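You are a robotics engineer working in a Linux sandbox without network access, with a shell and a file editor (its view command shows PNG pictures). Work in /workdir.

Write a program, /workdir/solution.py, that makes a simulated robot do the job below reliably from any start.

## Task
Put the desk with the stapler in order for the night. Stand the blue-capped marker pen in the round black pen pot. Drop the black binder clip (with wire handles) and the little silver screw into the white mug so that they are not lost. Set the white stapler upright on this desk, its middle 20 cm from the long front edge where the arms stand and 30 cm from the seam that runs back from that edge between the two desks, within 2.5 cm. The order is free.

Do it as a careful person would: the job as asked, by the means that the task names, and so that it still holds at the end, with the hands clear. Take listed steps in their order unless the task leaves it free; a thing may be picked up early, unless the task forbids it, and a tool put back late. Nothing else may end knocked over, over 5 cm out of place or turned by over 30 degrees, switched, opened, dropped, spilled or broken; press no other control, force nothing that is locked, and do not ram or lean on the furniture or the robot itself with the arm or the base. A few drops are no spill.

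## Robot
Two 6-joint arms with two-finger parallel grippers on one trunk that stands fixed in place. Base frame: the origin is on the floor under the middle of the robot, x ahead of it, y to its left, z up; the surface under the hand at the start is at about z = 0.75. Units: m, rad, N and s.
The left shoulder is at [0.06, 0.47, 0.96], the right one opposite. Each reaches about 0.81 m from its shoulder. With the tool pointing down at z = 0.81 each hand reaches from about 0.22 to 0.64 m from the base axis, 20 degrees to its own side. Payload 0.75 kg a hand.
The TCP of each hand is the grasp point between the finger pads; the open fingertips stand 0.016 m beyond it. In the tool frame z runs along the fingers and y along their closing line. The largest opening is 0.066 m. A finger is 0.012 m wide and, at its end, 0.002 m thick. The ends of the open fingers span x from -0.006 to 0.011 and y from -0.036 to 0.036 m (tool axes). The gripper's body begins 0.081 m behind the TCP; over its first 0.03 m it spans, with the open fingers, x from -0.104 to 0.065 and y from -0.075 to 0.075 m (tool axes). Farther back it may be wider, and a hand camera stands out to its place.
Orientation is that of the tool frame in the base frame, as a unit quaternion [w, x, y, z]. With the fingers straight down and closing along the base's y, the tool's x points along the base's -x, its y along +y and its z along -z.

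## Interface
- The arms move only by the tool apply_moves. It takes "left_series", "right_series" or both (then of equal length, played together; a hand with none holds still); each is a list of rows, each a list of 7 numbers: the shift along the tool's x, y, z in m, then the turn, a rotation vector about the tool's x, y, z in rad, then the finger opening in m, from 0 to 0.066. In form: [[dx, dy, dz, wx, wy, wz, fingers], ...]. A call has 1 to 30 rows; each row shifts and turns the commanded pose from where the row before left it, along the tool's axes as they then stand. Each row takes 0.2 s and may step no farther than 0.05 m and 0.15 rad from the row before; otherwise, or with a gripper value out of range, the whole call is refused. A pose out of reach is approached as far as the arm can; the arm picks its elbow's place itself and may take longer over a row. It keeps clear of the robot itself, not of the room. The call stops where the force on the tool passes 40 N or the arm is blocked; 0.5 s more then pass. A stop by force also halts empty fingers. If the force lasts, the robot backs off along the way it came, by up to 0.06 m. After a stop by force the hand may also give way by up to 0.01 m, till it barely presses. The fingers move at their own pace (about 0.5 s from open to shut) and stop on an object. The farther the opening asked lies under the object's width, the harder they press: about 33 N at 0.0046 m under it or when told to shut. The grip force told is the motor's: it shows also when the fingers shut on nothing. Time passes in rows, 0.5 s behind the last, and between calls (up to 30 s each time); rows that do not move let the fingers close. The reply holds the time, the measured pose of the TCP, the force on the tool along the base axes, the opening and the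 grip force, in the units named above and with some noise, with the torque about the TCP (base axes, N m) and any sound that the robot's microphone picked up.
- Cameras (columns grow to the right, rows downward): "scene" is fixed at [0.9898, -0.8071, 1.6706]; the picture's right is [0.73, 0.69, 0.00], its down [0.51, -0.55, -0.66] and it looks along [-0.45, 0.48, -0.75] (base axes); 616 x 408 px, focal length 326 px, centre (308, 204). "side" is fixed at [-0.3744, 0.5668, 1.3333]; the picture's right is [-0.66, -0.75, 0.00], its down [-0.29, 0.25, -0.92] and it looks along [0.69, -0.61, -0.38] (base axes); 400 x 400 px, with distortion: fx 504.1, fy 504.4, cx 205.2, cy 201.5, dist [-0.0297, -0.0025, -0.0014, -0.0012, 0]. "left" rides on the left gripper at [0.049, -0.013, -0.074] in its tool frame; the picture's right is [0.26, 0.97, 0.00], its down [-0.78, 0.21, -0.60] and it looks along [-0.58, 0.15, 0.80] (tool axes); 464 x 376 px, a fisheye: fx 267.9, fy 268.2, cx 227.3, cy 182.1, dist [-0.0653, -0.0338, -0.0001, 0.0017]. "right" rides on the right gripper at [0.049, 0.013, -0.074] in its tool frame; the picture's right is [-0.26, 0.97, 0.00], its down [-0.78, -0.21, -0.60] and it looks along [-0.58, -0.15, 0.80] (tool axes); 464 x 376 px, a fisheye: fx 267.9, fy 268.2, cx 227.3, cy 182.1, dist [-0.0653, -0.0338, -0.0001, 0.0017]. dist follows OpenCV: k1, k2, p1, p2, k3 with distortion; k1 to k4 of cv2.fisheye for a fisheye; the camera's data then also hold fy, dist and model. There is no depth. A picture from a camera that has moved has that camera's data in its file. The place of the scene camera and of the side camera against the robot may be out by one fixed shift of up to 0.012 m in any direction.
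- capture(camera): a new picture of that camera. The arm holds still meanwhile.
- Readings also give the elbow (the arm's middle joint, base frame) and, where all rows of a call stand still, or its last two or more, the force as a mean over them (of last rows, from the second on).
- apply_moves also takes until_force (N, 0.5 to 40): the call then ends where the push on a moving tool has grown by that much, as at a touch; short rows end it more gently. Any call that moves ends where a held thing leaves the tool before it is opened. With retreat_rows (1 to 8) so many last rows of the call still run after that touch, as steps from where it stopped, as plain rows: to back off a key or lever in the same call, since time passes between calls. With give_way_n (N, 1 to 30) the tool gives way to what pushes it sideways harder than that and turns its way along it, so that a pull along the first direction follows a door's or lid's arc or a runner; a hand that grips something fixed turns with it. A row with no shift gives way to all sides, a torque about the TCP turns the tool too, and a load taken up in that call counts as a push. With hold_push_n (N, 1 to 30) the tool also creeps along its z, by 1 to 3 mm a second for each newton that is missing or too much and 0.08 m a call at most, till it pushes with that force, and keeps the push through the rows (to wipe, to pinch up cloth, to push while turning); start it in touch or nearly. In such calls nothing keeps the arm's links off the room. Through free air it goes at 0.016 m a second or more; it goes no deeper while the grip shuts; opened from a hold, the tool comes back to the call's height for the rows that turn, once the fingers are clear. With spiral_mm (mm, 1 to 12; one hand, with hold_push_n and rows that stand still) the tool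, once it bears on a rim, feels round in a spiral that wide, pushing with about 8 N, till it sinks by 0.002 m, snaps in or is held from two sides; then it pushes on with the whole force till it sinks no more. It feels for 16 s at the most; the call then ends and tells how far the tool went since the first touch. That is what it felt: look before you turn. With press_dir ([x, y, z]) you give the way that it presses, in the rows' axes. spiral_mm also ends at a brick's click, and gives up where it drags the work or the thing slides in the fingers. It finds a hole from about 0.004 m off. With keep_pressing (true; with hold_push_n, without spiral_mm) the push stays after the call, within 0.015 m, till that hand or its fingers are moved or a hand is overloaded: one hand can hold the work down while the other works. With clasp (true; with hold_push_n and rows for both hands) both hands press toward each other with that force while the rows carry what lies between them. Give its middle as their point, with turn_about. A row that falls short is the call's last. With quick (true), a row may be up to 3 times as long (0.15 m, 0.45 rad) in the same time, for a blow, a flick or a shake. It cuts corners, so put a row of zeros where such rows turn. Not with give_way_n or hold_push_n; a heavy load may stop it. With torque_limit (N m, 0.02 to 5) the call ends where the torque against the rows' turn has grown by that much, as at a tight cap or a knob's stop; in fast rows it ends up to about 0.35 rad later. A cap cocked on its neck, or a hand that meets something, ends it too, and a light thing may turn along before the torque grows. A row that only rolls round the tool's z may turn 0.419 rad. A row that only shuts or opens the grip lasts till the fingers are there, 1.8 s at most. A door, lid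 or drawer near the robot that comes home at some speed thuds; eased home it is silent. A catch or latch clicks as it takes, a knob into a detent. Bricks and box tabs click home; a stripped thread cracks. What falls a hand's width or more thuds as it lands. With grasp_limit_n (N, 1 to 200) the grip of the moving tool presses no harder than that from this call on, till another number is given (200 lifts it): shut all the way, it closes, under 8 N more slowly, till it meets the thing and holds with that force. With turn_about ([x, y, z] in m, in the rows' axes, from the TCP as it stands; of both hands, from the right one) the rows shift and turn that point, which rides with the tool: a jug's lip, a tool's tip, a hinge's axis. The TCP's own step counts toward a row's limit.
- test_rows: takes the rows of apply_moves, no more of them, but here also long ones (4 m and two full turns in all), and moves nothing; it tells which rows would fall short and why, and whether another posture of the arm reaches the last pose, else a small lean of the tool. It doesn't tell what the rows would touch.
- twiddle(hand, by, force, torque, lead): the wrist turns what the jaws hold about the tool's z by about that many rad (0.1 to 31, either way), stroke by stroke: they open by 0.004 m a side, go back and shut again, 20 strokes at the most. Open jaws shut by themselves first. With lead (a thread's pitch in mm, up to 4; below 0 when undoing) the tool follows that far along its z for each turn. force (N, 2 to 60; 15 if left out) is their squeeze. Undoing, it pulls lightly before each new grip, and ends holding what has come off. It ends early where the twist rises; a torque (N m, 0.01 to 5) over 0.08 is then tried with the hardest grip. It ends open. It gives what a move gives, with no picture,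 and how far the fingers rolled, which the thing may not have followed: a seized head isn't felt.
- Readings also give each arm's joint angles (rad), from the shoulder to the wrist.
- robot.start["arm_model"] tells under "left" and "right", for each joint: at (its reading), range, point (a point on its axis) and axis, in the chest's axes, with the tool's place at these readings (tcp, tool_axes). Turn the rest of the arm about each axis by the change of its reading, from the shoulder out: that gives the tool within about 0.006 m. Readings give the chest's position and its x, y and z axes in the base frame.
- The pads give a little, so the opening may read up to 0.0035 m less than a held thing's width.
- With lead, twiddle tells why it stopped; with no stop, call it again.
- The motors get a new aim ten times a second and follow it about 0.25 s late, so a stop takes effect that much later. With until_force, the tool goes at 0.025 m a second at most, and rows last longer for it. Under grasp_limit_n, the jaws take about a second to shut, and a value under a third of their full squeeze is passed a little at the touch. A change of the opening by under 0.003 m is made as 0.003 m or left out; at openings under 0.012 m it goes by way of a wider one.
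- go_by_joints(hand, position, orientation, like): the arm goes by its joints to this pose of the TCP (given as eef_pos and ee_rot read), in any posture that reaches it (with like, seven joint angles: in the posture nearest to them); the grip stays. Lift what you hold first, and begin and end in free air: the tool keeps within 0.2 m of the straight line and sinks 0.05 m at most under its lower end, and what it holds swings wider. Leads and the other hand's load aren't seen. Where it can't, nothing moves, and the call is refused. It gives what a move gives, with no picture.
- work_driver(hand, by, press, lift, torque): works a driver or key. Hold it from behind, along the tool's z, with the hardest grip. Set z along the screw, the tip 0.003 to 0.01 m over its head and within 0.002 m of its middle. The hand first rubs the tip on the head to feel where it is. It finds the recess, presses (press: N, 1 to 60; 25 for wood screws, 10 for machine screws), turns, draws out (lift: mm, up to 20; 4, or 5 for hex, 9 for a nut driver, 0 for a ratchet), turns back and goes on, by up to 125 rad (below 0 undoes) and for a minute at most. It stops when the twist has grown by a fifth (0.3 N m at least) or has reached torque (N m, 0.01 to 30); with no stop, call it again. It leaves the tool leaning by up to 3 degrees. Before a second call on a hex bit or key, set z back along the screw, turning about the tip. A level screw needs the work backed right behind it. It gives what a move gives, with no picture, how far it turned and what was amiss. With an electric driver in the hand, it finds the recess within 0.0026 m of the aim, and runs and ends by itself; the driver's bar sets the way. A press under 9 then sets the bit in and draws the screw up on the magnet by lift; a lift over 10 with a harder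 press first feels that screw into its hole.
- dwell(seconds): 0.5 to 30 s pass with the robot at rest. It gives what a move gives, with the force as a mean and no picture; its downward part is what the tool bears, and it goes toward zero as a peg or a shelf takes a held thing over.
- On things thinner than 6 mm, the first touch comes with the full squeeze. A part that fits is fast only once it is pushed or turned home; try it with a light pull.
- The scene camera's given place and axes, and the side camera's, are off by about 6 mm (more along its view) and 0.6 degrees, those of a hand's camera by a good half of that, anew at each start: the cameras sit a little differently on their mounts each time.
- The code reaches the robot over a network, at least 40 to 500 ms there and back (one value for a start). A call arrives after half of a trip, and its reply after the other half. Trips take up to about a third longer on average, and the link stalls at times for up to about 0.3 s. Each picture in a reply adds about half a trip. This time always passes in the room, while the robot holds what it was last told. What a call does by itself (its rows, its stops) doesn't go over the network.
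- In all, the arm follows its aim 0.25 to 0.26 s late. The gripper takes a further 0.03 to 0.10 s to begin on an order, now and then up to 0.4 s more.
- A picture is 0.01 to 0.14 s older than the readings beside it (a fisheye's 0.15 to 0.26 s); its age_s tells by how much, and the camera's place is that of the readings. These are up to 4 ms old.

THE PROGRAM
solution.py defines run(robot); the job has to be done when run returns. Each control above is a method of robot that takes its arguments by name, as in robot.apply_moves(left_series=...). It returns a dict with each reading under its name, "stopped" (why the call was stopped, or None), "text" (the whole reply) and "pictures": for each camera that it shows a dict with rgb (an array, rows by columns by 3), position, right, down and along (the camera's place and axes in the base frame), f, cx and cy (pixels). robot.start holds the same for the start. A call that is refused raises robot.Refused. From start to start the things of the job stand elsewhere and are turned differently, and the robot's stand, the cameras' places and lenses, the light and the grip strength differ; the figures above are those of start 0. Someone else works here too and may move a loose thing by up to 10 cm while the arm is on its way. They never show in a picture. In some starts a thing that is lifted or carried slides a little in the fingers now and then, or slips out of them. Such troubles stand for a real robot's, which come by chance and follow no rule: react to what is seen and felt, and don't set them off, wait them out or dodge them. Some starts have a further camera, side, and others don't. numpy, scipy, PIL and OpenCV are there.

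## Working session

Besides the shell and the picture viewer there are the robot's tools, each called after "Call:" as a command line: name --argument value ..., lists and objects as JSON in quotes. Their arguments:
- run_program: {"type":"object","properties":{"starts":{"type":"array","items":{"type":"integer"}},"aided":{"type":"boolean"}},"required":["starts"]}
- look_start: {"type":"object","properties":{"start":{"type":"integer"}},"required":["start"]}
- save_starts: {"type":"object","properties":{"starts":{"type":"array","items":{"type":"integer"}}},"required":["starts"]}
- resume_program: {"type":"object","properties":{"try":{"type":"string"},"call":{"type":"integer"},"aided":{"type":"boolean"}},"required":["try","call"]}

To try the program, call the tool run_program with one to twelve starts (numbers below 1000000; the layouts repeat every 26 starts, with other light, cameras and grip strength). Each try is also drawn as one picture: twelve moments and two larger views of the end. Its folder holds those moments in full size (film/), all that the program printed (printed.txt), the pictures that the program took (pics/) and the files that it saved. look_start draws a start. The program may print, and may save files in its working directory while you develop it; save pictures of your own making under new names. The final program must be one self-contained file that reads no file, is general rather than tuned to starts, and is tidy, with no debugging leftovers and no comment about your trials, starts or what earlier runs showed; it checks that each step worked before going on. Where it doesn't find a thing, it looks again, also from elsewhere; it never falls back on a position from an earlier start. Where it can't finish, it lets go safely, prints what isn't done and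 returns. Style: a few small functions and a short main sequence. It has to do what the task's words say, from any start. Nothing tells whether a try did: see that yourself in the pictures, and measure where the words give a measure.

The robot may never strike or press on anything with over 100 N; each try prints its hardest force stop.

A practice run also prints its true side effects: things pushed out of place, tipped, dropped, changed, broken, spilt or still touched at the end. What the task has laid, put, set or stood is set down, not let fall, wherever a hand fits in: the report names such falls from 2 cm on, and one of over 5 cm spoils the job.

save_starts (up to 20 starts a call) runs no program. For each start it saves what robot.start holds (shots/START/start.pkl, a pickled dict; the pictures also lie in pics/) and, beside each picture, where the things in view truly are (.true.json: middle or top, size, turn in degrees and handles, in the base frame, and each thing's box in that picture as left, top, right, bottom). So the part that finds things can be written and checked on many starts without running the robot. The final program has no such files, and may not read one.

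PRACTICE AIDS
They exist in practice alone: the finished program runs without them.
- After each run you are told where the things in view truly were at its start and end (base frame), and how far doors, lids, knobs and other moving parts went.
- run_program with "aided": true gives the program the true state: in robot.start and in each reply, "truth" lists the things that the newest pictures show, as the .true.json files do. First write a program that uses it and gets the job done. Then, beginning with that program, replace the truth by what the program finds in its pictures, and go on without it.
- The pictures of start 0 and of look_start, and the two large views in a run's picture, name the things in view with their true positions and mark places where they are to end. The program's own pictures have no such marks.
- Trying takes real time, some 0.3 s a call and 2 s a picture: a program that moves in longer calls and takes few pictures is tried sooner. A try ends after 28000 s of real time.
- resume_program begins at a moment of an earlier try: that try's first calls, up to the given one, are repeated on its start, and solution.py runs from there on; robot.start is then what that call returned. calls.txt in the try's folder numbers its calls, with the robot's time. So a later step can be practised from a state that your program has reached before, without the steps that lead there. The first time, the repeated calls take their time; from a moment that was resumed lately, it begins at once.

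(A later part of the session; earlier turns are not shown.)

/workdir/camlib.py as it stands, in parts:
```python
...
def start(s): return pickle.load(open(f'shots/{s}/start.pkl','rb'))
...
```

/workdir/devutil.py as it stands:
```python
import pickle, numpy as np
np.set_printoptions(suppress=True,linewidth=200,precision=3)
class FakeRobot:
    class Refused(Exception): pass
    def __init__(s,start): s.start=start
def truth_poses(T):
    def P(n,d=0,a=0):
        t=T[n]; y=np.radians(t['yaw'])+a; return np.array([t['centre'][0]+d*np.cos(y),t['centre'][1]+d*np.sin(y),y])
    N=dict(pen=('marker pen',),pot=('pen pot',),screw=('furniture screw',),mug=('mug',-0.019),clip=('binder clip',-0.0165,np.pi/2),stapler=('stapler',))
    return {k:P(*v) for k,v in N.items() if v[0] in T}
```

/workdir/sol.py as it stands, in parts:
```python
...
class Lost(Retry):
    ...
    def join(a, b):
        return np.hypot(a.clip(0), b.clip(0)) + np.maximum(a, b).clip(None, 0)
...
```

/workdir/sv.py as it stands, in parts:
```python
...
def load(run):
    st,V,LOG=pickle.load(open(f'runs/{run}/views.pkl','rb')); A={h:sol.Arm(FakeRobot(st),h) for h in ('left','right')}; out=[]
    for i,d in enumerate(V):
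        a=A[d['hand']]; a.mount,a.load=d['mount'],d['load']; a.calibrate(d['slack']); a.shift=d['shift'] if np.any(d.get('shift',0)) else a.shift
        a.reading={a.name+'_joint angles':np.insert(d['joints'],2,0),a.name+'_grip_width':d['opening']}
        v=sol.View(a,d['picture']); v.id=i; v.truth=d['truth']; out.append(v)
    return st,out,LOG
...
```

```bash
cd /workdir && sed -n 790,1128p solution.py
```

```text
    return Move(costs[best], stops[able][best], rots[able][best], planned) if costs[best] < np.inf else None


def plan_grasp(desk, name, pose, hold):
    """The stops: at the thing, just above it, and far enough back to see all of it."""
    grip = GRIPS[name]
    skews, rolls = grid(*[np.union1d(a, np.negative(a)) for a in (list(grip.skews), grip.rolls)]).T
    rots = turn("ZYX", pose[2] + np.radians(skews), pose[3:].sum(), np.radians(rolls)) @ hold.rot
    positions = placed(np.array([hold.point]), pose)[0] - rots @ PAD
    positions[:, 2] = np.maximum(positions[:, 2], DESK + 0.001 - tip_height(rots, grip.opening))
    costs = np.array([grip.skews[abs(skew)] for skew in skews]) + 0.15 * abs(rolls)
    costs += (1 - abs(hold.rot[2, 2])) * (5 if name in ROUND else 2.5)
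    costs += 1.5 * max(-hold.rot[2, 0] - 0.4 * (name == "pen"), 0)
    above = 0.05 if name == "stapler" else 0.025
    stops = np.stack([positions, positions + above * UP, positions - 0.09 * rots[..., 2]], 1)
    return cheapest(hold.arm, costs, stops, rots, pose, desk.blocks(name), grip.opening)


def plan_release(desk, name, hold, spot=None):
    """Where to let go of the thing: in its container or on its goal, or on a spot (x, y, yaw) of the desk.

    The stops: at that place, just above it, and clear above it."""
    home = GRIPS[name].home if spot is None else None
    place = desk.at[home] if home else np.r_[desk.goal(), 0] if spot is None else spot
    yaws = np.arange(24) * np.pi / 12 if spot is None else spot[2:3]
    if home == "pot":
        end = np.sign(hold.point[0])
        pitches = -end * np.radians([90, 82, 98, 75, 105])
        anchor, heights = (-end * 0.025, 0, 0.009), (0.05, 0.165, 0.165)
    elif home == "mug":
        pitches = np.radians(np.arange(-45, 46, 15))
        anchor, heights = (0.008 * (name == "clip"), 0, 0), (0.098 if name == "clip" else 0.085, 0.145, 0.145)
    else:
        pitches, anchor, heights = [0], (0, 0, 0), (0, 0.025, 0.09)
    yaws, pitches = grid(yaws, pitches).T
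    turned = turn("ZY", yaws, pitches)
    rots = turned @ hold.rot
    stops = (np.r_[place[:2], DESK] + turned @ (hold.point - anchor) - rots @ PAD)[:, None] + np.outer(heights, UP)
    costs = {"pot": 5 * abs(np.cos(pitches)) + 2 * (1 + rots[:, 2, 2] - rots[:, 2, 0].clip(None, 0)),
             "mug": 3 * (1 + rots[:, 2, 2]) + 0.3 * abs(pitches), None: 0 * yaws}[home]
    blocks, load = desk.blocks(name, "mug" if home == "mug" else None), NO_LOAD if home else load_of(name, hold)
    return cheapest(hold.arm, costs, stops, rots, place, blocks, GRIPS[name].widths[1] + 0.012, load)


def plan_transfer(desk, name, pose, spot=None):
    """The best hold and grasp of a thing at this pose from which the same hand can deliver it."""
    plans, grip = [Plan(np.inf, None, None, spot)], GRIPS[name]
    arms = desk.arms[:1] if spot is None and not grip.home else desk.arms
    points = grip.points[:2] if spot is None else grip.points[-1:]
    for arm, point, flip, tilt in itertools.product(arms, points, (0, np.pi), np.radians(np.arange(-56, 57, 8))):
        hold = Hold(arm, point - 0.006 * UP * leaning(pose), turn("ZY", flip, tilt) @ DOWN)
        in_view = name != "pen" or hold.rot[0, 0] * point[0] >= 0
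        grasp = in_view and plan_grasp(desk, name, pose, hold)
        release = grasp and plan_release(desk, name, hold, spot)
        if release:
            failures = sum(old.arm is arm and (old.point == point).all() and np.allclose(old.rot, hold.rot, atol=0.2)
                           for old, place in desk.tried if apart(place, pose) < 0.02)
            plans.append(Plan(grasp.cost + release.cost + failures, hold, grasp, spot))
    return min(plans, key=lambda plan: plan.cost)


def plan_route(desk, name):
    """The plan to deliver a thing, or, where that is easier, to bring it to a free spot first."""
    pose, others = desk.at[name], desk.blocks(name)
    direct = plan_transfer(desk, name, pose)
    if direct.cost > AWKWARD:
        spots = grid(np.arange(0.34, 0.55, 0.1), np.arange(-0.16, 0.25, 0.08), np.arange(4) * np.pi / 2)
        room = distance(placed(np.zeros((1, 3)), spots)[:, 0], others).clip(None, 0.15)
        for spot in spots[np.argsort(0.1 * abs(spots[:, 1]) - room)[:24]]:
            first = plan_transfer(desk, name, pose, spot)
            if first.cost + 2 < direct.cost and plan_transfer(desk, name, spot).cost < min(direct.cost - 2, 8):
                return first
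    if not direct.grasp:
        desk.misses.append((name, pose))
        raise Retry(f"no way to take the {name}")
    return direct


def follow(move, pose):
    """A move's stops and orientation for a thing that has turned out to be at this pose."""
    old, new = (placed(np.eye(4, 3), at) for at in (move.planned, pose))
    spin = (new[:3] - new[3]).T @ (old[:3] - old[3])
    return new[3] + (move.stops - old[3]) @ spin.T, spin @ move.rot


# ---------------------------------------------------------------- handling

def check_held(arm, name):
    low, high = GRIPS[name].widths
    if not low < arm.width() < high:
        raise Retry(f"the {name} is not in the fingers (opening {arm.width():.3f} m)")


def aim_at(desk, arm, name):
    """Refine a thing's pose from a close picture. The screw's yaw is 0 till it is seen from this close."""
    view, known = arm.look(), desk.at[name]
    if name == "stapler":
        desk.at[name], score = fit_stapler(view, known)
        there = score > 0.2 + 10 * apart(desk.at[name], known)
    else:
        there = desk.locate(name, [view], 0.027)
    if not there:
        raise Retry(f"the {name} is not where it was")
    if name == "screw":
        yaws = known[2] + np.linspace(-0.1, 0.1, 3) if known[2] else np.arange(48) * np.pi / 24
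        desk.at[name] = fit_screw(view, desk.at[name], yaws)


def approach(desk, name):
    """Bring an open hand to where it sees the thing as the plan has it."""
    for _ in range(3):
        _, hold, grasp, spot = plan_route(desk, name)
        desk.use(hold.arm)
        desk.tried.append((hold, grasp.planned))
        hold.arm.swing(hold.arm.solve(grasp.stops[2], grasp.rot)[0], desk.blocks())
        hold.arm.grip(GRIPS[name].opening)
        aim_at(desk, hold.arm, name)
        if apart(desk.at[name], grasp.planned) < 0.02 and abs(wrap(desk.at[name][2] - grasp.planned[2])) < 0.25:
            return hold, grasp, spot
        desk.tried.pop()
    raise Retry(f"the {name} is never where it was seen")


def touch_desk(arm, position, rot):
    """Lower the open fingers onto the desk, which shows the hand's true height."""
    arm.feel(np.r_[position[:2], DESK - tip_height(rot, arm.fingers) - 0.016], rot)
    position, rot = arm.pose()
    height = position[2] + tip_height(rot, arm.fingers) - DESK
    if height > 0.009:
        raise Retry("the fingers came down on something")
    arm.shift[2] -= height


def pick(desk, name):
    """Grasp a thing and lift it a little; how it is held, where it lay, and the spot for a second grasp."""
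    hold, grasp, spot = approach(desk, name)
    arm = hold.arm
    stops, rot = follow(grasp, desk.at[name])
    arm.glide(stops[2], rot)
    if arm.feel(stops[1], rot, 0.006):
        raise Retry(f"something is in the way above the {name}")
    aim_at(desk, arm, name)
    stops, rot = follow(grasp, desk.at[name])
    arm.glide(stops[1], rot)
    if not leaning(grasp.planned):
        touch_desk(arm, stops[0], rot)
    arm.glide(stops[0], rot)
    arm.grip(0, grasp_limit_n=GENTLY if name == "screw" else FIRMLY)
    origin = desk.at[name]
    if arm.width() < 0.003:
        desk.misses.append((name, origin))
    check_held(arm, name)
    arm.load = load_of(name, hold)
    del desk.at[name]
    arm.glide(stops[0] + 0.025 * UP, rot)
    check_held(arm, name)
    return hold, origin, spot


def lower(arm, name, release, beyond):
    """Lower the held thing to a release's first stop, or beyond it till it stands; False if it met something early."""
    arm.glide(release.stops[1], release.rot)
    check_held(arm, name)
    arm.feel(release.stops[0] - beyond * UP, release.rot, 0.004)
    return arm.pose()[0][2] < release.stops[0][2] + 0.024


def let_go(arm, name, release):
    arm.load = NO_LOAD
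    arm.grip(arm.width() + (0.012 if name in ("screw", "clip") else 0.02))
    arm.glide(release.stops[2], release.rot, 0.01)
    arm.grip(OPEN)


def set_down(desk, name, hold, spot):
    """Set the held thing on a spot of the desk, or on its goal."""
    release = plan_release(desk, name, hold, spot)
    if not release:
        raise Retry(f"no room to set the {name} down")
    desk.use(hold.arm)
    hold.arm.carry(release.stops[1], release.rot, desk.blocks())
    lower(hold.arm, name, release, 0.02)
    let_go(hold.arm, name, release)
    along = release.rot @ hold.rot[0]
    desk.at[name] = np.r_[release.planned[:2], np.arctan2(along[1], along[0])]


def watch(desk, arm, home, like, exactly=False):
    """A picture of a container from above, at or near these joint angles. One that has moved is sought first."""
    for from_there in (exactly, False, False):
        desk.use(arm)
        arm.swing(like if from_there else next(desk.lookouts(arm, home, 0.28, 0, like)), desk.blocks())
        view, known = arm.look(), desk.at[home]
        if not desk.locate(home, [view], 0.027):
            desk.inspect(arm, home)
        elif apart(desk.at[home], known) < 0.02:
            return view
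    raise Retry(f"the {home} is never where it was seen")


def inside(view, pose, height, radius):
    """A small map of what shows on a disc in a container, against the shade of the desk."""
    points = np.insert(grid(*[np.linspace(-radius, radius, 81)] * 2), 2, height, 1)
    shades = view.read("grey", placed(points, pose * [1, 1, 0])) - np.nanpercentile(view.layers["grey"], 70)
    return np.where(np.hypot(*points.T[:2]) < radius, shades, np.nan).reshape(81, 81)


def look_into(desk, home):
    """A map of what the mug's floor or the pot's mouth shows."""
    if home not in desk.at:
        desk.search(home)
    view = watch(desk, desk.arms[int(desk.at[home][1] < 0.05)], home, PARK)
    return inside(view, desk.at[home], *{"mug": (0.01, 0.04), "pot": (0.09, 0.036)}[home])


def floor_shows(desk, arm, home):
    """Whether the container's dark floor is still seen beyond the fingers."""
    shades = inside(arm.look(), desk.at[home], 0.01, 0.03)
    return np.sum(shades < -0.9) >= 0.25 * np.isfinite(shades).sum()


def something_new(before, after):
    """How many cells of a container's map are far lighter or darker than before, with the maps best aligned."""
    high = maximum_filter(np.nan_to_num(before, nan=np.inf), 5) + 0.19
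    low = minimum_filter(np.nan_to_num(before, nan=-np.inf), 5) - 0.19
    after = after - np.nanmedian(after - before)
    shifted = np.array([np.roll(after, shift, (0, 1)) for shift in grid(*[range(-8, 9, 2)] * 2)])
    return ((shifted > high) | (shifted < low)).sum((1, 2)).min()


def gauge_pen(view, hold):
    """How the pen really sits in the fingers, in which it may slide and tip, from the edges of its blue parts."""
    end, (places, signs) = np.sign(hold.point[0]), np.transpose(BLUE_EDGES)
    arcs = np.where(places * end > 0.065, -0.0085, 0.0085)[:, None, None] * turn("X", np.linspace(-0.5, 0.5, 5))[..., 2]
    arcs += np.outer(places, [1, 0, 0])[:, None] + 0.009 * UP
    changes = grid(np.arange(-15, 16), [0], np.arange(-6, 10), np.arange(-20, 31)) * [0.001, 0, 0.001, 0.02]
    points, rots = hold.point + changes[:, :3], turn("Y", end * changes[:, 3]) @ hold.rot
    pixels = view.tool_pixels((arcs - points[:, None, None]) @ rots[:, None] + PAD)
    step = 3 * end * view.arm.camera_axes[:2, 0]
    edges = (sample(view.blue, pixels + step) - sample(view.blue, pixels - step)).mean(-1) * signs
    best = np.argmax(np.nansum(edges / (abs(edges) + 0.1), 1) - changes ** 2 @ [1000, 0, 3000, 1])
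    tip = min(changes[best, 3], np.arcsin(abs(hold.rot[0, 0])) - END_ON)
    return Hold(hold.arm, points[best], turn("Y", end * tip) @ hold.rot)


def put_in(desk, name, hold):
    """Put the held thing into its container. The screw hides so little of it that it goes straight over the mouth."""
    arm, home = hold.arm, GRIPS[name].home
    release = plan_release(desk, name, hold)
    for checked in (False, True):
        above = arm.solve(release.stops[1], release.rot)[0] if release else arm.joints()
        view = watch(desk, arm, home, above, exactly=release and name == "screw" and not checked)
        check_held(arm, name)
        release = plan_release(desk, name, gauge_pen(view, hold) if name == "pen" else hold)
        if not release:
            break
        arm.swing(arm.solve(release.stops[1], release.rot)[0], desk.blocks(name))
        if lower(arm, name, release, 0.02 if home == "pot" else 0) and (checked or floor_shows(desk, arm, home)):
            return let_go(arm, name, release)
        arm.glide(release.stops[2], release.rot)
    raise Retry(f"the {name} would not go into the {home}")


def back_off(desk, name, hold, origin):
    """After a trouble: put back what is still held, and lift the open hands clear."""
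    for arm in desk.arms:
        with suppress(Retry):
            if hold and len(arm.load):
                check_held(arm, name)
                set_down(desk, name, hold, origin)
        with suppress(Retry):
            position, rot = arm.pose()
            if len(arm.load) and arm.width() > 0.003:
                arm.feel(np.r_[position[:2], DESK], rot, 0.006)
        with suppress(Retry):
            arm.load = NO_LOAD
            position, rot = arm.pose()
            if position[2] < 0.9:
                arm.grip(arm.width() + 0.012)
                arm.reach(position + 0.07 * UP, rot)
            arm.grip(OPEN)
    desk.at.pop(name, None)


def put_away(desk, name):
    """Bring one thing to its place, with several attempts; True once it is seen there."""
    home, before = GRIPS[name].home, None
    for _ in range(6):
        hold = origin = None
        try:
            if home:
                contents = look_into(desk, home)
                if before is not None and something_new(before, contents) > (25 if name == "screw" else 150):
                    return True
                before = None
            if name not in desk.at:
                desk.search(name)
            if not home:
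                desk.inspect(desk.arms[0], name)
                if apart(desk.at[name], desk.goal()) < 0.01:
                    return True
            hold, origin, spot = pick(desk, name)
            if spot is not None or not home:
                set_down(desk, name, hold, spot)
            else:
                before = contents
                put_in(desk, name, hold)
        except Retry as trouble:
            print(trouble)
            back_off(desk, name, hold, origin)
            if isinstance(trouble, Lost):
                break
    return False


def agenda(desk, done):
    """What is left to do, awkward things last. The stapler stands free, so it is checked after any other thing."""
    def awkward(name):
        seen = name in desk.at and GRIPS[name].home in (*desk.at, None)
        return not seen or plan_transfer(desk, name, desk.at[name]).cost > AWKWARD
    names = sorted((name for name in done if not done[name]), key=awkward)
    return [*names, "stapler"] if names and names[-1] != "stapler" else names


def run(robot):
    desk, done = Desk(robot), dict.fromkeys(GRIPS, False)
    for aside in ASIDES:
        with suppress(Retry):
            desk.explore(aside)
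            for _ in range(2):
                for name in agenda(desk, done):
                    done[name] = put_away(desk, name)
            break
    for arm in desk.arms:
        with suppress(Retry):
            desk.park(arm)
    for name in done:
        if not done[name]:
            print(f"Not done: the {name} was not seen in its place.")
```

```bash
cd /workdir && ls *.py | tr '\n' ' '; echo; head -c 1500 runs/048_start344/calls.txt; echo; wc runs/048_start344/calls.txt; ls runs/048_start344/pics | grep png | tr '\n' ' ' | head -c 4000
```

```text
again.py camlib.py data.py dev.py devutil.py drop.py ds.py e1.py e10.py e11.py e12.py e13.py e14.py e15.py e16.py e17.py e18.py e19.py e2.py e20.py e21.py e22.py e3.py e4.py e5.py e6.py e7.py e8.py e9.py ed.py exp_err.py final_10of10.py fitmodel.py gt.py gt2.py k2.py kin.py lean.py mont.py only_stapler.py part1.py part2.py sheet.py sheet2.py show_truth.py sol.py sol_v1.py sol_v10.py sol_v11.py sol_v12.py sol_v13.py sol_v14.py sol_v2.py sol_v3.py sol_v4.py sol_v5.py sol_v6.py sol_v7.py sol_v8.py sol_v9.py solution.py squeeze.py stub.py sv.py t1.py t10.py t11.py t12.py t13.py t14.py t15.py t16.py t17.py t18.py t19.py t2.py t20.py t21.py t22.py t23.py t24.py t25.py t26.py t27.py t28.py t29.py t3.py t30.py t31.py t32.py t33.py t34.py t35.py t36.py t37.py t38.py t39.py t4.py t40.py t41.py t42.py t43.py t44.py t45.py t46.py t47.py t48.py t49.py t5.py t50.py t51.py t52.py t53.py t54.py t55.py t56.py t57.py t58.py t59.py t6.py t60.py t61.py t62.py t63.py t64.py t65.py t66.py t67.py t68.py t69.py t7.py t70.py t71.py t72.py t73.py t74.py t75.py t76.py t77.py t78.py t79.py t8.py t80.py t81.py t82.py t83.py t9.py vis.py 
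1 2.2 s go_by_joints
2 3.6 s go_by_joints
3 3.7 s capture
4 5.5 s go_by_joints
5 5.5 s capture
6 7.3 s go_by_joints
7 7.4 s capture
8 8.7 s go_by_joints
9 8.8 s capture
10 10.6 s go_by_joints
11 10.7 s capture
12 12.5 s go_by_joints
13 12.6 s capture
14 14.4 s go_by_joints
15 15.7 s go_by_joints
16 17.2 s go_by_joints
17 17.2 s capture
18 19.0 s go_by_joints
19 19.1 s capture
20 20.9 s go_by_joints
21 21.0 s capture
22 22.3 s go_by_joints
23 22.4 s capture
24 24.2 s go_by_joints
25 24.3 s capture
26 26.1 s go_by_joints
27 26.2 s capture
28 57.6 s go_by_joints
29 58.9 s go_by_joints
30 60.5 s go_by_joints
31 62.1 s go_by_joints
32 62.2 s capture
33 63.9 s go_by_joints
34 65.5 s go_by_joints
35 67.0 s go_by_joints
36 67.1 s capture
37 69.6 s go_by_joints
38 71.7 s go_by_joints
39 71.8 s capture
40 73.7 s go_by_joints
41 75.5 s go_by_joints
42 76.4 s go_by_joints
43 77.8 s apply_moves
44 77.9 s capture
45 79.0 s apply_moves
46 80.0 s apply_moves
47 80.9 s apply_moves
48 81.9 s apply_moves
49 82.9 s apply_moves
50 83.9 s apply_moves
51 84.9 s apply_moves
52 85.9 s apply_moves
53 86.9 s apply_moves
54 87.9 s apply_moves
55 88.9 s apply_moves
56 89.9 s apply_moves
57 90.9 s apply_moves
58 91.0 s capture
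59 92.1 s apply_moves
60 93.1 s apply_moves
61 94.3 s apply_moves
62 95.3 s apply_moves
63 96.2 s apply_moves
64 97.2 s apply_moves
65 98.3 s apply_moves
66 99.3 s apply_moves
67 100.3 s apply_moves
68 101.3 s apply_moves
69 102.3 s apply_moves
70 103.3 s apply_moves
71 104.3 s appl
  817  3268 19042 runs/048_start344/calls.txt
000_left.png 000_right.png 000_scene.png 000_side.png 003_left.png 006_left.png 008_left.png 010_left.png 013_left.png 015_left.png 020_right.png 022_right.png 025_right.png 027_right.png 029_right.png 032_right.png 038_left.png 043_left.png 047_right.png 053_right.png 069_right.png 092_right.png 133_right.png 140_right.png 143_left.png 148_left.png 153_left.png 170_left.png 193_left.png 195_left.png 197_left.png 200_left.png 202_left.png 204_left.png 206_left.png 210_right.png 213_right.png 215_right.png 217_right.png 219_right.png 221_right.png 228_left.png 233_left.png 249_left.png 263_left.png 265_left.png 268_left.png 270_left.png 272_left.png 274_left.png 276_left.png 280_right.png 282_right.png 284_right.png 287_right.png 289_right.png 291_right.png 299_left.png 307_left.png 309_left.png 311_left.png 313_left.png 315_left.png 317_left.png 319_left.png 323_right.png 325_right.png 327_right.png 329_right.png 332_right.png 334_right.png 341_left.png 348_left.png 364_left.png 389_left.png 391_left.png 393_left.png 395_left.png 397_left.png 399_left.png 401_left.png 406_right.png 408_right.png 410_right.png 412_right.png 414_right.png 416_right.png 421_left.png 423_left.png 425_left.png 427_left.png 429_left.png 431_left.png 435_right.png 437_right.png 439_right.png 441_right.png 443_right.png 445_right.png 450_left.png 452_left.png 454_left.png 456_left.png 458_left.png 460_left.png 464_right.png 466_right.png 468_right.png 470_right.png 472_right.png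 474_right.png 481_left.png 487_left.png 489_left.png 491_left.png 493_left.png 495_left.png 497_left.png 499_left.png 503_right.png 505_right.png 507_right.png 510_right.png 512_right.png 514_right.png 519_left.png 521_left.png 523_left.png 525_left.png 527_left.png 529_left.png 533_right.png 535_right.png 537_right.png 539_right.png 541_right.png 543_right.png 548_left.png 550_left.png 552_left.png 554_left.png 556_left.png 558_left.png 562_right.png 564_right.png 566_right.png 568_right.png 570_right.png 572_right.png 579_left.png 583_left.png 596_left.png 613_left.png 629_left.png 634_left.png 637_left.png 641_left.png 644_left.png 649_left.png 660_left.png 680_left.png 682_left.png 684_left.png 686_left.png 688_left.png 690_left.png 694_right.png 696_right.png 698_right.png 700_right.png 702_right.png 704_right.png 709_left.png 711_left.png 713_left.png 718_left.png 727_left.png 764_left.png 766_left.png 768_left.png 771_left.png 773_left.png 775_left.png 777_left.png 779_left.png 781_left.png 783_left.png 787_right.png 789_right.png 791_right.png 793_right.png 795_right.png 797_right.png 802_left.png 804_left.png 806_left.png 808_left.png 810_left.png 812_left.png 816_right.png 818_right.png 820_right.png 822_right.png 824_right.png 826_right.png 830_left.png 832_left.png 835_left.png 837_left.png 839_left.png 841_left.png 845_right.png 847_right.png 849_right.png 851_right.png 853_right.png 855_right.png 861_left.png 864_left.png 868_left.png 
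```

```bash
cd /workdir && cat > m344.py <<'E'
import sys, cv2, numpy as np
run=sys.argv[1]; names=sys.argv[2:]
ims=[]
for n in names:
    im=cv2.imread(f'runs/{run}/pics/{n}.png'); cv2.putText(im,n,(5,18),0,0.6,(0,255,255),2); ims.append(im)
while len(ims)%4: ims.append(np.zeros_like(ims[0]))
cv2.imwrite('v/a.png',np.vstack([np.hstack(ims[i:i+4]) for i in range(0,len(ims),4)]))
E
python m344.py 048_start344 148_left 153_left 170_left 228_left 233_left 249_left 299_left 307_left 341_left 348_left 364_left 481_left; cat runs/048_start344/pics/170_left.json; cat dev.py | head -80; cat stub.py
```

```text
{"position": [0.2151, 0.3629, 0.8792], "right": [-0.0613, 0.9913, 0.1165], "down": [0.9961, 0.0682, -0.056], "along": [-0.0635, 0.1126, -0.9916], "f": 267.9, "cx": 227.3, "cy": 182.1, "fy": 268.2, "dist": [-0.0653, -0.0338, -0.0001, 0.0017], "model": "fisheye", "age_s": 0.191}"""Development wrapper: logs what sol.py does (never feeds the truth back)."""
import pickle, time, traceback, copy, numpy as np, sol
from devutil import truth_poses
CALLS=[]; LOG=[]; VIEWS=[]; TRUTH={}; F=None; STATE={}; BUDGET=800
def out(*a): print(*a,file=F,flush=True)
def r3(v,k=1e3): return '('+','.join('%.0f'%(x*k) for x in np.ravel(v))+')'
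class Spy:
    def __init__(s,robot): s.r=robot; s.start=robot.start; s.Refused=robot.Refused; s.n=0; s.clock=0
    def __getattr__(s,name):
        f=getattr(s.r,name)
        def call(**k):
            if s.n>=BUDGET: raise RuntimeError('call budget')
            r=f(**k); s.n+=1
            for t in r.get('truth',[]) or []: TRUTH[t['name']]=t
            STATE['truth']=r.get('truth')
            if name!='capture':
                CALLS.append((s.n,name,k,{a:b for a,b in r.items() if a not in ('pictures','truth')}))
                h=k.get('hand') or ('left' if 'left_series' in k else 'right'); s.clock=r['clock']
                extra=[l for l in r['text'].split('\n') if not l.startswith(('left_','right_','clock','chest'))]
                rows=np.array(k.get(h+'_series',[[0]*7]))
                out('    #%d t%.0f %s %s n%d d%s'%(s.n,r['clock'],name[:5],h[0],len(rows),r3(rows[:,:3].sum(0))),'p',r3(r[h+'_eef_pos']),'F',r3(r[h+'_force'],1),'w %.1f'%(r[h+'_grip_width']*1e3),r['stopped'] or '',' '.join(extra)[:200] if extra and (name=='apply_moves' and len(' '.join(extra))>90 or 'sound' in r['text'].lower()) else '')
            return r
        return call
def wrap(cls,name,show):
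    f=getattr(cls,name)
    def g(*a,**k):
        try: r=f(*a,**k)
        except sol.Retry as e: out('RETRY in',name,e); raise
        show(r,*a,**k); return r
    setattr(cls,name,g)
def on_look(v,arm):
    v.id=len(VIEWS); v.truth=STATE['truth']; v.shift=arm.shift.copy(); VIEWS.append(v); out('  look',v.id,arm.name)
def on_find(r,views,name,low,high,yaws):
    name=name.split()[-1]; T=truth_poses(TRUTH).get(name); r=sorted(r,key=lambda a:-a[1]); p,s=r[0]
    LOG.append(dict(name=name,views=[v.id for v in views],spots=(low,high),yaws=np.array(yaws),pose=p.copy(),score=s,truth=T))
    other=max([b for a,b in r if np.linalg.norm((a-p)[:2])>0.03],default=0)
    out('  find',name,views[0].id,len(views),'->',r3(p[:2]),r3(p[2:],57.3),'score %.2f'%s,'next %.2f'%other if len(views)>1 else '','' if T is None else 'err %s %.0f'%(r3(p[:2]-T[:2]),0 if name in sol.ROUND else np.degrees(sol.wrap(p[2]-T[2]))))
def on_plan(r,desk,name,*a,**k):
    _,h,g,spot=r; out('PLAN',name,h.arm.name,'cost %.2f'%g.cost,'point',r3(h.point),'tilt %.0f'%np.degrees(np.arcsin(h.rot[2,0])),'roll %.0f'%np.degrees(np.arcsin(g.rot[2,1])),r3(g.stops[0]),spot)
def on_reach(r,a,p,rot): out('    # miss',r3(r,1e4))
def run(robot):
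    global F
    F=open('trace.txt','w'); LOG.clear(); CALLS.clear(); VIEWS.clear(); TRUTH.clear(); t0=time.time()
    for t in robot.start.get('truth',[]) or []: TRUTH[t['name']]=t
    if not STATE.get('wrapped'):
        STATE['wrapped']=True
        wrap(sol.Arm,'look',on_look); wrap(sol,'find',on_find); wrap(sol,'plan_route',on_plan); wrap(sol.Arm,'reach',on_reach)
        wrap(sol,'find_seam',lambda r,*a:out('seam',r3(r)))
        wrap(sol,'find_handle',lambda r,*a:out('handle %.0f'%np.degrees(r),TRUTH.get('mug',{}).get('yaw')))
        wrap(sol,'fit_slack',lambda r,v:out('slack',r3(r,573),'mount',r3(v[0].arm.mount,1e4)))
        wrap(sol.Arm,'feel',lambda r,a,p,*k,**kk:out('  feel',r,'off',r3(a.pose()[0]-p),'herr',r3(a.shift[2])))
        wrap(sol.Arm,'glide',lambda r,a,p,*k,**kk:out('  glide off',r3(a.pose()[0]-p)))
        wrap(sol.Arm,'swing',lambda r,a,*k,**kk:out('  swung to',r3(a.pose()[0])))
        wrap(sol,'floor_shows',lambda r,*k:out('  floor',r)); wrap(sol,'something_new',lambda r,*k:out('  new',r))
        wrap(sol,'gauge_pen',lambda r,v,h:out('  gauge',r3(r.point-h.point),'tip %.0f'%np.degrees(np.arcsin(abs(h.rot[0,0]))-np.arcsin(abs(r.rot[0,0])))))
        wrap(sol,'fit_stapler',lambda r,v,p:out('  stapler close',v.id,'%.2f'%r[1],r3(r[0]-p)))
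        wrap(sol,'back_off',lambda r,*k:out('BACKED OFF'))
        wrap(sol,'pick',lambda r,d,n,*k:out('PICKED',n,'w %.1f'%(r[0].arm.width()*1e3)))
        for f in ('put_in','set_down','put_away'): wrap(sol,f,lambda r,d,n,*k,f=f:out(f.upper(),n,r))
    spy=Spy(robot)
    try: sol.run(spy)
    except Exception: out(traceback.format_exc()); print(traceback.format_exc()[-300:])
    out('end calls',spy.n,'clock',spy.clock,'real %.0f'%(time.time()-t0))
    V=[dict(picture=v.picture,hand=v.arm.name,joints=v.joints,opening=v.opening,load=v.load,truth=v.truth,shift=v.shift,slack=v.arm.slack,mount=v.arm.mount) for v in VIEWS]
    pickle.dump(CALLS,open('calls.pkl','wb'))
    pickle.dump((robot.start,V,LOG),open('views.pkl','wb'))
import sys
sys.path.insert(0, '/workdir')
from dev import run
```

View /workdir/v/a.png

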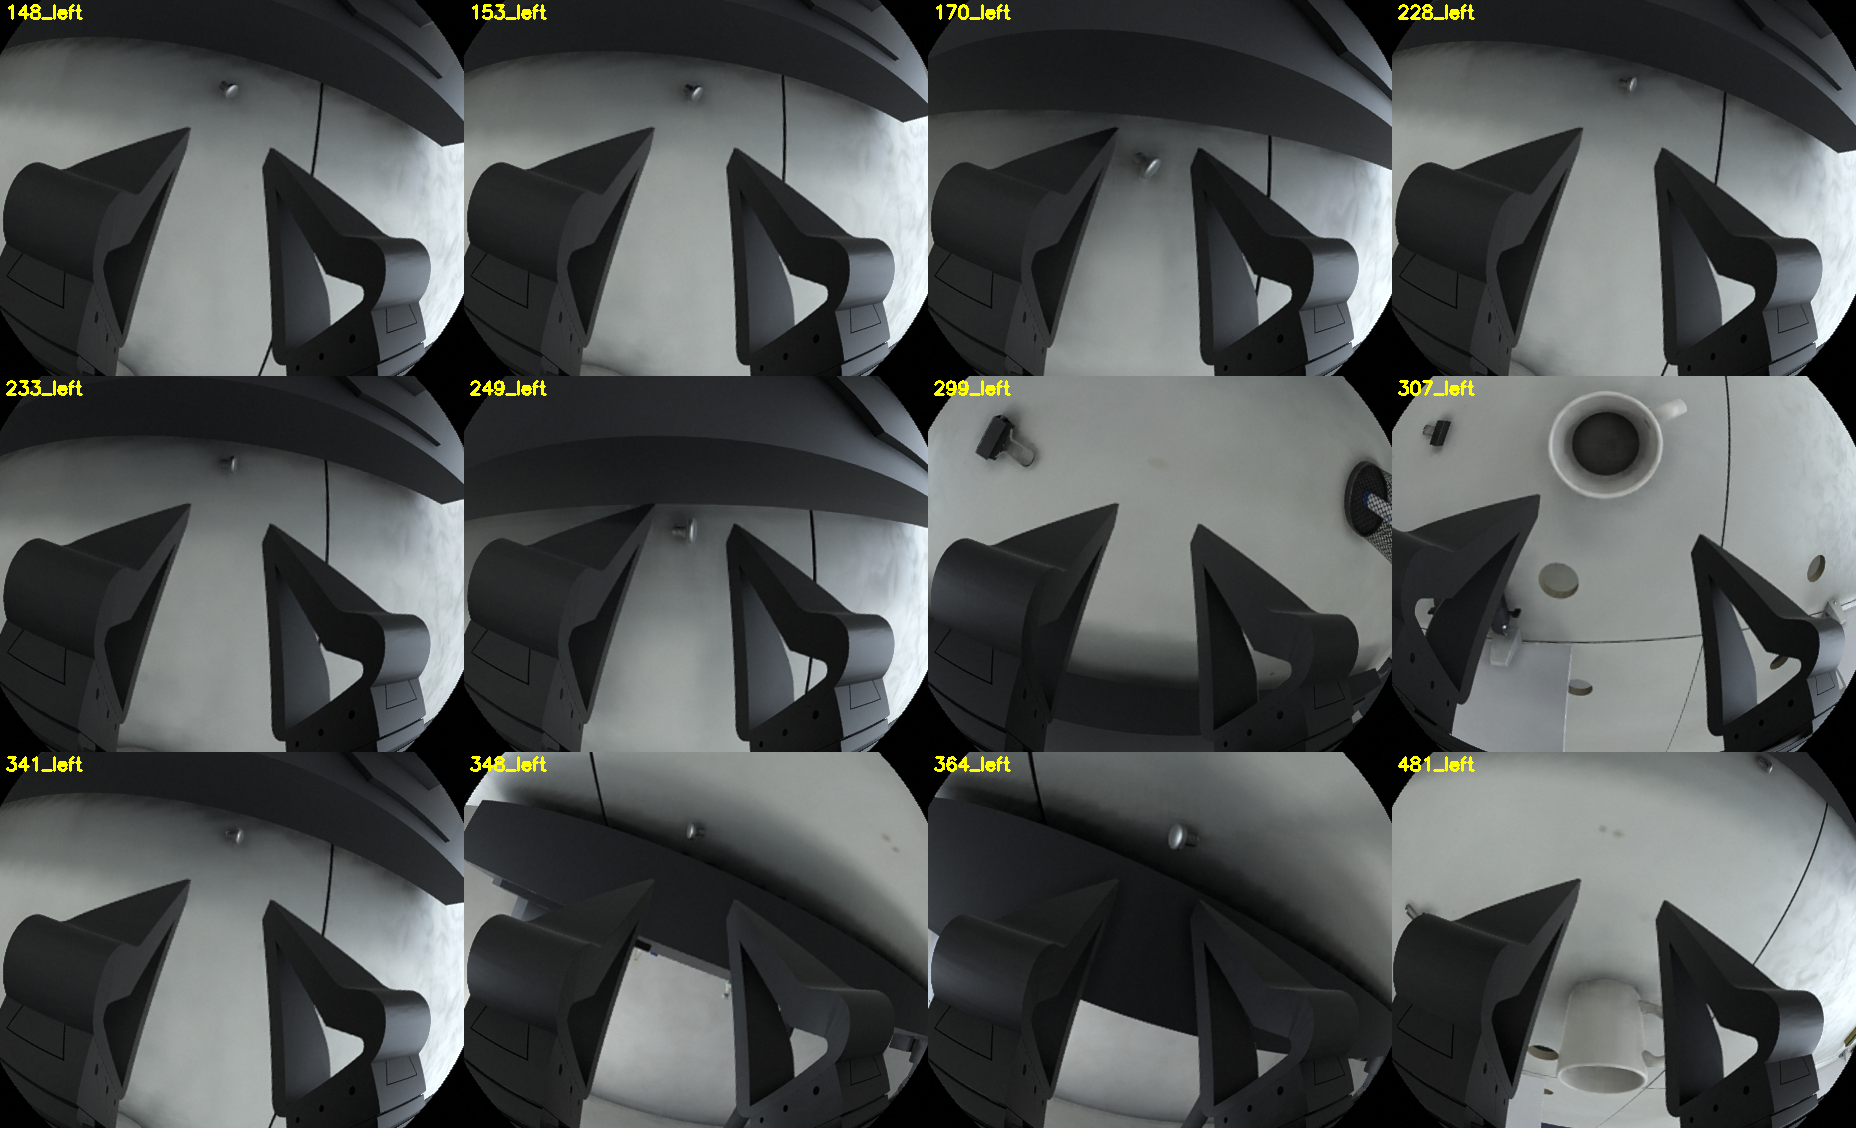

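```bash
cd /workdir && grep -h "PICKED screw" runs/*/trace.txt | awk '{print $4}' | sort -n | uniq -c | awk '{printf "%s×%s ", $2,$1}'; echo; echo; grep -H "screw is not in the fingers" runs/0[3-4]*/printed.txt | sed 's/runs.//; s/.printed.txt:the screw is not in the fingers//' | tr '\n' ';'; echo; python - <<'E'
import glob,pickle,numpy as np
for f in sorted(glob.glob('runs/0[3-4]*/calls.pkl')):
    C=pickle.load(open(f,'rb'))
    for i,(n,name,k,r) in enumerate(C):
        if k.get('grasp_limit_n',200)<100:
            h='left' if 'left_series' in k else 'right'
            w=[c[3][h+'_grip_width']*1e3 for c in C[i:i+14]]
            if min(w)<5: print(f.split('/')[1],n,k['grasp_limit_n'],' '.join('%.1f'%x for x in w),'F',r[h+'_gripper_force'])
E
```

```text
×5 4.6×2 9.2×1 9.7×1 9.8×3 9.9×12 10.0×2 10.1×2 10.2×5 10.3×5 10.5×1 10.6×3 10.7×1 10.8×5 10.9×5 11.0×1 11.1×2 11.2×4 11.3×4 11.4×4 11.5×9 11.6×5 11.7×2 11.8×4 11.9×2 12.0×1 

030_start163 (opening 0.003 m);033_start227 (opening 0.000 m);033_start227 (opening 0.003 m);043_start318 (opening 0.003 m);048_start344 (opening 0.003 m);048_start344 (opening 0.003 m);048_start345 (opening 0.003 m);048_start345 (opening 0.003 m);
030_start163 192 12 10.1 0.0 12.0 12.0 66.0 66.0 66.0 66.0 66.0 66.0 66.0 66.0 66.0 66.0 F 12.0
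030_start163 267 12 2.6 14.6 14.6 66.0 66.0 66.0 66.0 66.0 66.0 66.0 66.0 66.0 66.0 66.0 F 14.5
033_start227 184 12 0.0 12.0 12.0 66.0 66.0 66.0 66.0 66.0 66.0 66.0 66.0 66.0 66.0 66.0 F 9.3
033_start227 259 12 2.7 14.7 14.7 65.7 65.7 65.7 65.7 65.7 65.7 65.7 65.7 65.7 65.7 65.7 F 13.8
033_start227 335 12 0.0 12.0 12.0 66.0 66.0 66.0 66.0 66.0 66.0 66.0 66.0 66.0 66.0 66.0 F 26.0
```

```bash
cd /workdir && python - <<'E'
import os
for run in ('048_start344','048_start345'):
    pics=sorted(p for p in os.listdir(f'runs/{run}/pics') if p.endswith('png') and not p.startswith('000'))
    L=[l.split() for l in open(f'runs/{run}/calls.txt')]
    k=0; s=[]; t0=0
    for n,t,_,name in L:
        if name=='capture': s.append(f'\n{n}:{pics[k][:-4]}' if 0 else f'[{n}:{pics[k][:5]}]'); k+=1
        elif name=='apply_moves': s.append(f'{n}a{float(t)-t0:.1f}')
        else: s.append('j')
        t0=float(t)
    print(run,' '.join(s[125:330]))
E
```

```text
048_start344 [126:148_l] j j j 130a1.2 [131:153_l] 132a1.0 133a1.0 134a1.0 135a1.0 136a1.0 137a1.0 138a1.0 139a1.0 140a1.0 141a1.0 142a1.0 143a1.0 144a1.0 145a1.0 [146:170_l] 147a1.1 148a1.0 149a1.0 150a1.0 151a0.9 152a1.0 153a1.0 154a1.0 155a1.0 156a1.0 157a1.0 158a1.0 159a2.8 160a1.4 161a2.2 162a1.6 163a1.2 j j j [167:193_l] j [169:195_l] j [171:197_l] j [173:200_l] j [175:202_l] j [177:204_l] j [179:206_l] j j j [183:210_r] j [185:213_r] j [187:215_r] j [189:217_r] j [191:219_r] j [193:221_r] j j j j 198a3.2 [199:228_l] j j j 203a1.2 [204:233_l] 205a1.1 206a1.0 207a1.1 208a1.0 209a1.0 210a0.9 211a1.0 212a1.0 213a1.0 214a1.1 215a1.0 216a1.0 217a1.0 218a0.8 [219:249_l] 220a1.1 221a1.0 222a1.0 223a1.0 224a1.0 225a1.0 226a1.4 227a2.1 228a1.5 229a1.1 j j [232:263_l] j [234:265_l] j [236:268_l] j [238:270_l] j [240:272_l] j [242:274_l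] j [244:276_l] j j j [248:280_r] j [250:282_r] j [252:284_r] j [254:287_r] j [256:289_r] j [258:291_r] j j j j j 264a3.2 [265:299_l] 266a2.1 267a2.2 268a2.2 269a1.2 j j [272:307_l] j [274:309_l] j [276:311_l] j [278:313_l] j [280:315_l] j [282:317_l] j [284:319_l] j j j [288:323_r] j [290:325_r] j [292:327_r] j [294:329_r] j [296:332_r] j [298:334_r] j j j j 303a3.2 [304:341_l] j j j j j 310a1.2 [311:348_l] 312a1.5 313a1.0 314a1.0 315a1.0 316a1.0 317a1.0 318a1.0 319a1.0 320a1.0 321a1.0 322a1.0 323a1.0 324a1.0 325a1.0 [326:364_l] 327a1.5 328a1.0 329a1.0 330a1.0
048_start345 j [127:147_r] j j j [131:152_l] j j j j 136a1.3 [137:158_l] j j j j 142a1.1 [143:165_l] 144a1.0 145a1.0 146a1.0 147a0.9 148a1.0 149a1.0 150a1.0 151a0.9 152a1.0 153a1.0 154a0.9 155a1.0 [156:179_l] 157a1.0 158a1.0 159a0.9 160a1.0 161a1.0 162a0.9 163a1.0 164a1.0 165a0.9 166a1.0 167a1.0 168a1.0 169a0.9 170a1.0 171a3.3 172a1.3 173a2.2 174a1.6 175a1.2 j j [178:203_l] j [180:205_l] j [182:208_l] j [184:210_l] j [186:212_l] j [188:214_l] j [190:216_l] j j j [194:220_r] j [196:223_r] j [198:225_r] j [200:227_r] j [202:229_r] j [204:231_r] j j j j j 210a3.2 [211:239_l] j j j j 216a1.2 [217:246_l] 218a1.0 219a1.0 220a0.9 221a1.0 222a1.0 223a1.0 224a1.0 225a1.0 226a1.0 227a0.9 228a1.0 229a1.0 [230:259_l] 231a1.0 232a1.0 233a1.0 234a1.0 235a0.9 236a1.0 237a1.0 238a1.0 239a0.9 240a1.0 241a1.0 242a0.8 243a0.9 244a1.0 245a1.0 246a2.9 247a1.4 248a2.2 249a1.5 250a1.2 j j [253:284_l] j [255:286_l] j [257:288_l] j [259:290_l] j [261:292_l] j [263:294_l] j [265:296_l] j j j [269:301_r] j [271:303_r] j [273:305_r] j [275:307_r] j [277:309_r] j [279:311_r] j j j j j 285a3.2 [286:319_l] j j j j j j j 294a1.2 [295:329_l] 296a1.0 297a1.1 298a0.9 299a1.0 300a1.0 301a1.0 302a0.9 303a1.0 304a1.0 305a0.9 306a1.0 307a1.0 [308:342_l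] 309a1.1 310a0.9 311a1.0 312a1.0 313a1.0 314a0.9 315a1.0 316a1.0 317a0.9 318a1.0 319a1.0 320a1.0 321a0.9 322a1.0 323a3.2 324a1.3 j j j [328:363_l] j 330a1.0
```

```bash
cd /workdir && cat > probe_grip.py <<'E'
import numpy as np
from scipy.spatial.transform import Rotation
def run(robot):
    def show(tag,r): print(tag,'p',r['left_eef_pos'],'F',r['left_force'],'w',r['left_grip_width'],'g',r['left_gripper_force'],r['stopped'])
    show('start',robot.start)
    R=Rotation.from_quat(np.roll(robot.start['left_ee_rot'],-1)).as_matrix(); print(R.round(2).tolist())
    r=robot.capture(camera='left'); print([t for t in r.get('truth',[]) if 'furniture' in t['name']])
    show('shut',robot.apply_moves(left_series=[[0]*7]*3,grasp_limit_n=12))
    r=robot.capture(camera='left'); print([t for t in r.get('truth',[]) if 'furniture' in t['name']])
    show('again',robot.apply_moves(left_series=[[0]*7]*3))
    up=(R.T@[0.002,0,0.005]).tolist()
    show('lift',robot.apply_moves(left_series=[up+[0]*4]*5))
    r=robot.capture(camera='left'); print([t for t in r.get('truth',[]) if 'furniture' in t['name']])
E
cp probe_grip.py solution.py
```

```text
(no output)
```

Call:
resume_program --try "048_start344" --call 158 --aided true

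```text
start 344: the program ran to its end; ended at 201 s after 6 calls; force stops 0; side effects: desk screw is still touched; picture: runs/049_start344/film.png
truly, at the start (base frame, m): marker pen middle [0.276, -0.1, 0.759], turned -10.0 degrees; pen pot middle [0.446, -0.231, 0.799], turned -78.0 degrees; furniture screw middle [0.196, 0.377, 0.756], turned -132.0 degrees; mug middle [0.442, 0.328, 0.797], turned 119.0 degrees; binder clip middle [0.395, 0.094, 0.758], turned 155.0 degrees; stapler middle [0.572, 0.135, 0.763], turned -81.0 degrees; front right desk top [0.39, -0.15, 0.75], turned -90.0 degrees; stapler arm middle [0.572, 0.134, 0.792], turned to 0.0 degrees (shut 0.0, open 7.0); ball head thumb screw middle [0.646, 0.189, 0.768], turned to 0.0 degrees (shut 0.0, open 180.0); camera ball head middle [0.644, 0.161, 0.767], turned -90.0 degrees; ball head camera plate middle [0.667, 0.142, 0.767], turned to -0.0 degrees (shut 0.0, open 120.0)
truly, at the end (base frame, m): marker pen middle [0.445, -0.229, 0.822], turned -36.0 degrees; pen pot middle [0.446, -0.231, 0.799], turned -78.0 degrees; furniture screw middle [0.192, 0.374, 0.778], turned -112.0 degrees; mug middle [0.442, 0.328, 0.797], turned 119.0 degrees; binder clip middle [0.395, 0.094, 0.758], turned 155.0 degrees; stapler middle [0.572, 0.135, 0.763], turned -81.0 degrees; front right desk top [0.39, -0.15, 0.75], turned -90.0 degrees; staple magazine middle [0.571, 0.137, 0.771], turned to -0.0 degrees (shut 0.0, open 6.0); stapler arm middle [0.572, 0.134, 0.792], turned to 0.0 degrees (shut 0.0, open 7.0)
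truly, parts that move: stapler arm turns from 0 (shut) to 7 (open) degrees: 0 at the start, 0 to 0 on the way, 0 at the end; ball head thumb screw turns from 0 (shut) to 180 (open) degrees: 0 at the start, 0 to 0 on the way, 0 at the end; ball head camera plate turns from 0 (shut) to 120 (open) degrees: -0 at the start, -0 to -0 on the way, -0 at the end; phone stand cradle turns from 0 (shut) to 50 (open) degrees: 0 at the start, 0 to 0 on the way, 0 at the end; clamp jaw slides from 0 (shut) to 32 (open) mm: -0 at the start, -0 to -0 on the way, -0 at the end; staple magazine turns from 0 (shut) to 6 (open) degrees: -0 at the start, -0 to -0 on the way, -0 at the end
start p [0.207, 0.3713, 0.7659] F [-6.1, 3.0, -2.6] w 0.032 g 0.1 None
[[-0.75, 0.14, -0.65], [0.14, 0.99, 0.05], [0.65, -0.05, -0.76]]
[{'name': 'furniture screw', 'centre': [0.196, 0.377, 0.756], 'size': [0.013, 0.012, 0.012], 'yaw': -132.0, 'tilt': 11, 'foot_top_z': [0.749, 0.763]}]
shut p [0.2082, 0.3702, 0.7665] F [-3.7, 2.0, 0.4] w 0.0029 g 14.9 None
[{'name': 'furniture screw', 'centre': [0.187, 0.373, 0.757], 'size': [0.013, 0.012, 0.012], 'yaw': -112.0, 'tilt': 39, 'foot_top_z': [0.747, 0.768]}]
again p [0.2082, 0.3702, 0.7665] F [-3.6, 1.9, -0.1] w 0.0029 g 14.7 None
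lift p [0.2135, 0.3708, 0.7867] F [-3.8, 1.3, -10.7] w 0.0029 g 14.8 None
[{'name': 'furniture screw', 'centre': [0.192, 0.374, 0.778], 'size': [0.013, 0.012, 0.012], 'yaw': -112.0, 'tilt': 38, 'foot_top_z': [0.768, 0.788]}]
```

Call:
resume_program --try "048_start345" --call 170 --aided true

```text
start 345: the program ran to its end; ended at 215 s after 6 calls; force stops 0; side effects: desk screw is still touched; picture: runs/050_start345/film.png
truly, at the start (base frame, m): marker pen middle [0.34, -0.039, 0.759], turned -101.0 degrees; pen pot middle [0.607, -0.022, 0.799], turned 107.0 degrees; furniture screw middle [0.237, 0.395, 0.756], turned 32.0 degrees; mug middle [0.378, 0.379, 0.797], turned 11.0 degrees; binder clip middle [0.463, 0.176, 0.758], turned -157.0 degrees; stapler middle [0.617, 0.193, 0.763], turned -81.0 degrees; front right desk top [0.44, -0.1, 0.75], turned -90.0 degrees; stapler arm middle [0.617, 0.192, 0.792], turned to 0.0 degrees (shut 0.0, open 7.0)
truly, at the end (base frame, m): marker pen middle [0.61, -0.024, 0.821], turned 60.0 degrees; pen pot middle [0.607, -0.022, 0.799], turned 107.0 degrees; furniture screw middle [0.244, 0.398, 0.775], turned 28.0 degrees; mug middle [0.378, 0.379, 0.797], turned 11.0 degrees; binder clip middle [0.463, 0.176, 0.758], turned -157.0 degrees; stapler middle [0.617, 0.193, 0.763], turned -81.0 degrees; front right desk top [0.44, -0.1, 0.75], turned -90.0 degrees; staple magazine middle [0.616, 0.195, 0.771], turned to -0.0 degrees (shut 0.0, open 6.0); stapler arm middle [0.617, 0.192, 0.792], turned to 0.0 degrees (shut 0.0, open 7.0)
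truly, parts that move: stapler arm turns from 0 (shut) to 7 (open) degrees: 0 at the start, 0 to 0 on the way, 0 at the end; ball head thumb screw turns from 0 (shut) to 180 (open) degrees: 0 at the start, 0 to 0 on the way, 0 at the end; phone stand cradle turns from 0 (shut) to 50 (open) degrees: 0 at the start, 0 to 0 on the way, 0 at the end; ball head camera plate turns from 0 (shut) to 120 (open) degrees: -0 at the start, -0 to -0 on the way, -0 at the end; clamp jaw slides from 0 (shut) to 32 (open) mm: -0 at the start, -0 to -0 on the way, -0 at the end; staple magazine turns from 0 (shut) to 6 (open) degrees: -0 at the start, -0 to -0 on the way, -0 at the end
start p [0.2391, 0.3796, 0.7704] F [-8.9, 5.5, 4.4] w 0.032 g 0.0 None
[[-0.49, 0.87, -0.08], [0.85, 0.49, 0.18], [0.2, 0.02, -0.98]]
[{'name': 'furniture screw', 'centre': [0.237, 0.395, 0.756], 'size': [0.013, 0.012, 0.012], 'yaw': 32.0, 'tilt': 11, 'foot_top_z': [0.749, 0.763]}]
shut p [0.2392, 0.3791, 0.7703] F [-6.3, 4.7, 5.4] w 0.0027 g 13.7 None
[{'name': 'furniture screw', 'centre': [0.238, 0.396, 0.756], 'size': [0.013, 0.012, 0.012], 'yaw': 31.0, 'tilt': 14, 'foot_top_z': [0.748, 0.764]}]
again p [0.2392, 0.3791, 0.7703] F [-7.1, 4.3, 6.9] w 0.0027 g 13.3 None
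lift p [0.2458, 0.3818, 0.789] F [-3.6, 1.5, -11.5] w 0.0027 g 13.5 None
[{'name': 'furniture screw', 'centre': [0.244, 0.398, 0.775], 'size': [0.013, 0.012, 0.012], 'yaw': 28.0, 'tilt': 21, 'foot_top_z': [0.766, 0.784]}]
```

```bash
cd /workdir && cp sol_v14.py solution.py && ls -d runs/049* runs/050* && ls runs/049*/pics runs/050*/pics | grep png
```

```text
runs/049_start344
runs/050_start345
185_left.png
187_left.png
190_left.png
196_left.png
199_left.png
202_left.png
```

```bash
cd /workdir && python - <<'E'
import cv2,numpy as np,glob
rows=[]
for d in ('049_start344','050_start345'):
    rows.append(np.hstack([cv2.resize(cv2.imread(f)[80:240,130:330],None,fx=2.4,fy=2.4,interpolation=cv2.INTER_CUBIC) for f in sorted(glob.glob(f'runs/{d}/pics/*.png'))]))
cv2.imwrite('v/a.png',(255*(np.vstack(rows)/255)**0.7).astype(np.uint8))
E
```

```text
(no output)
```

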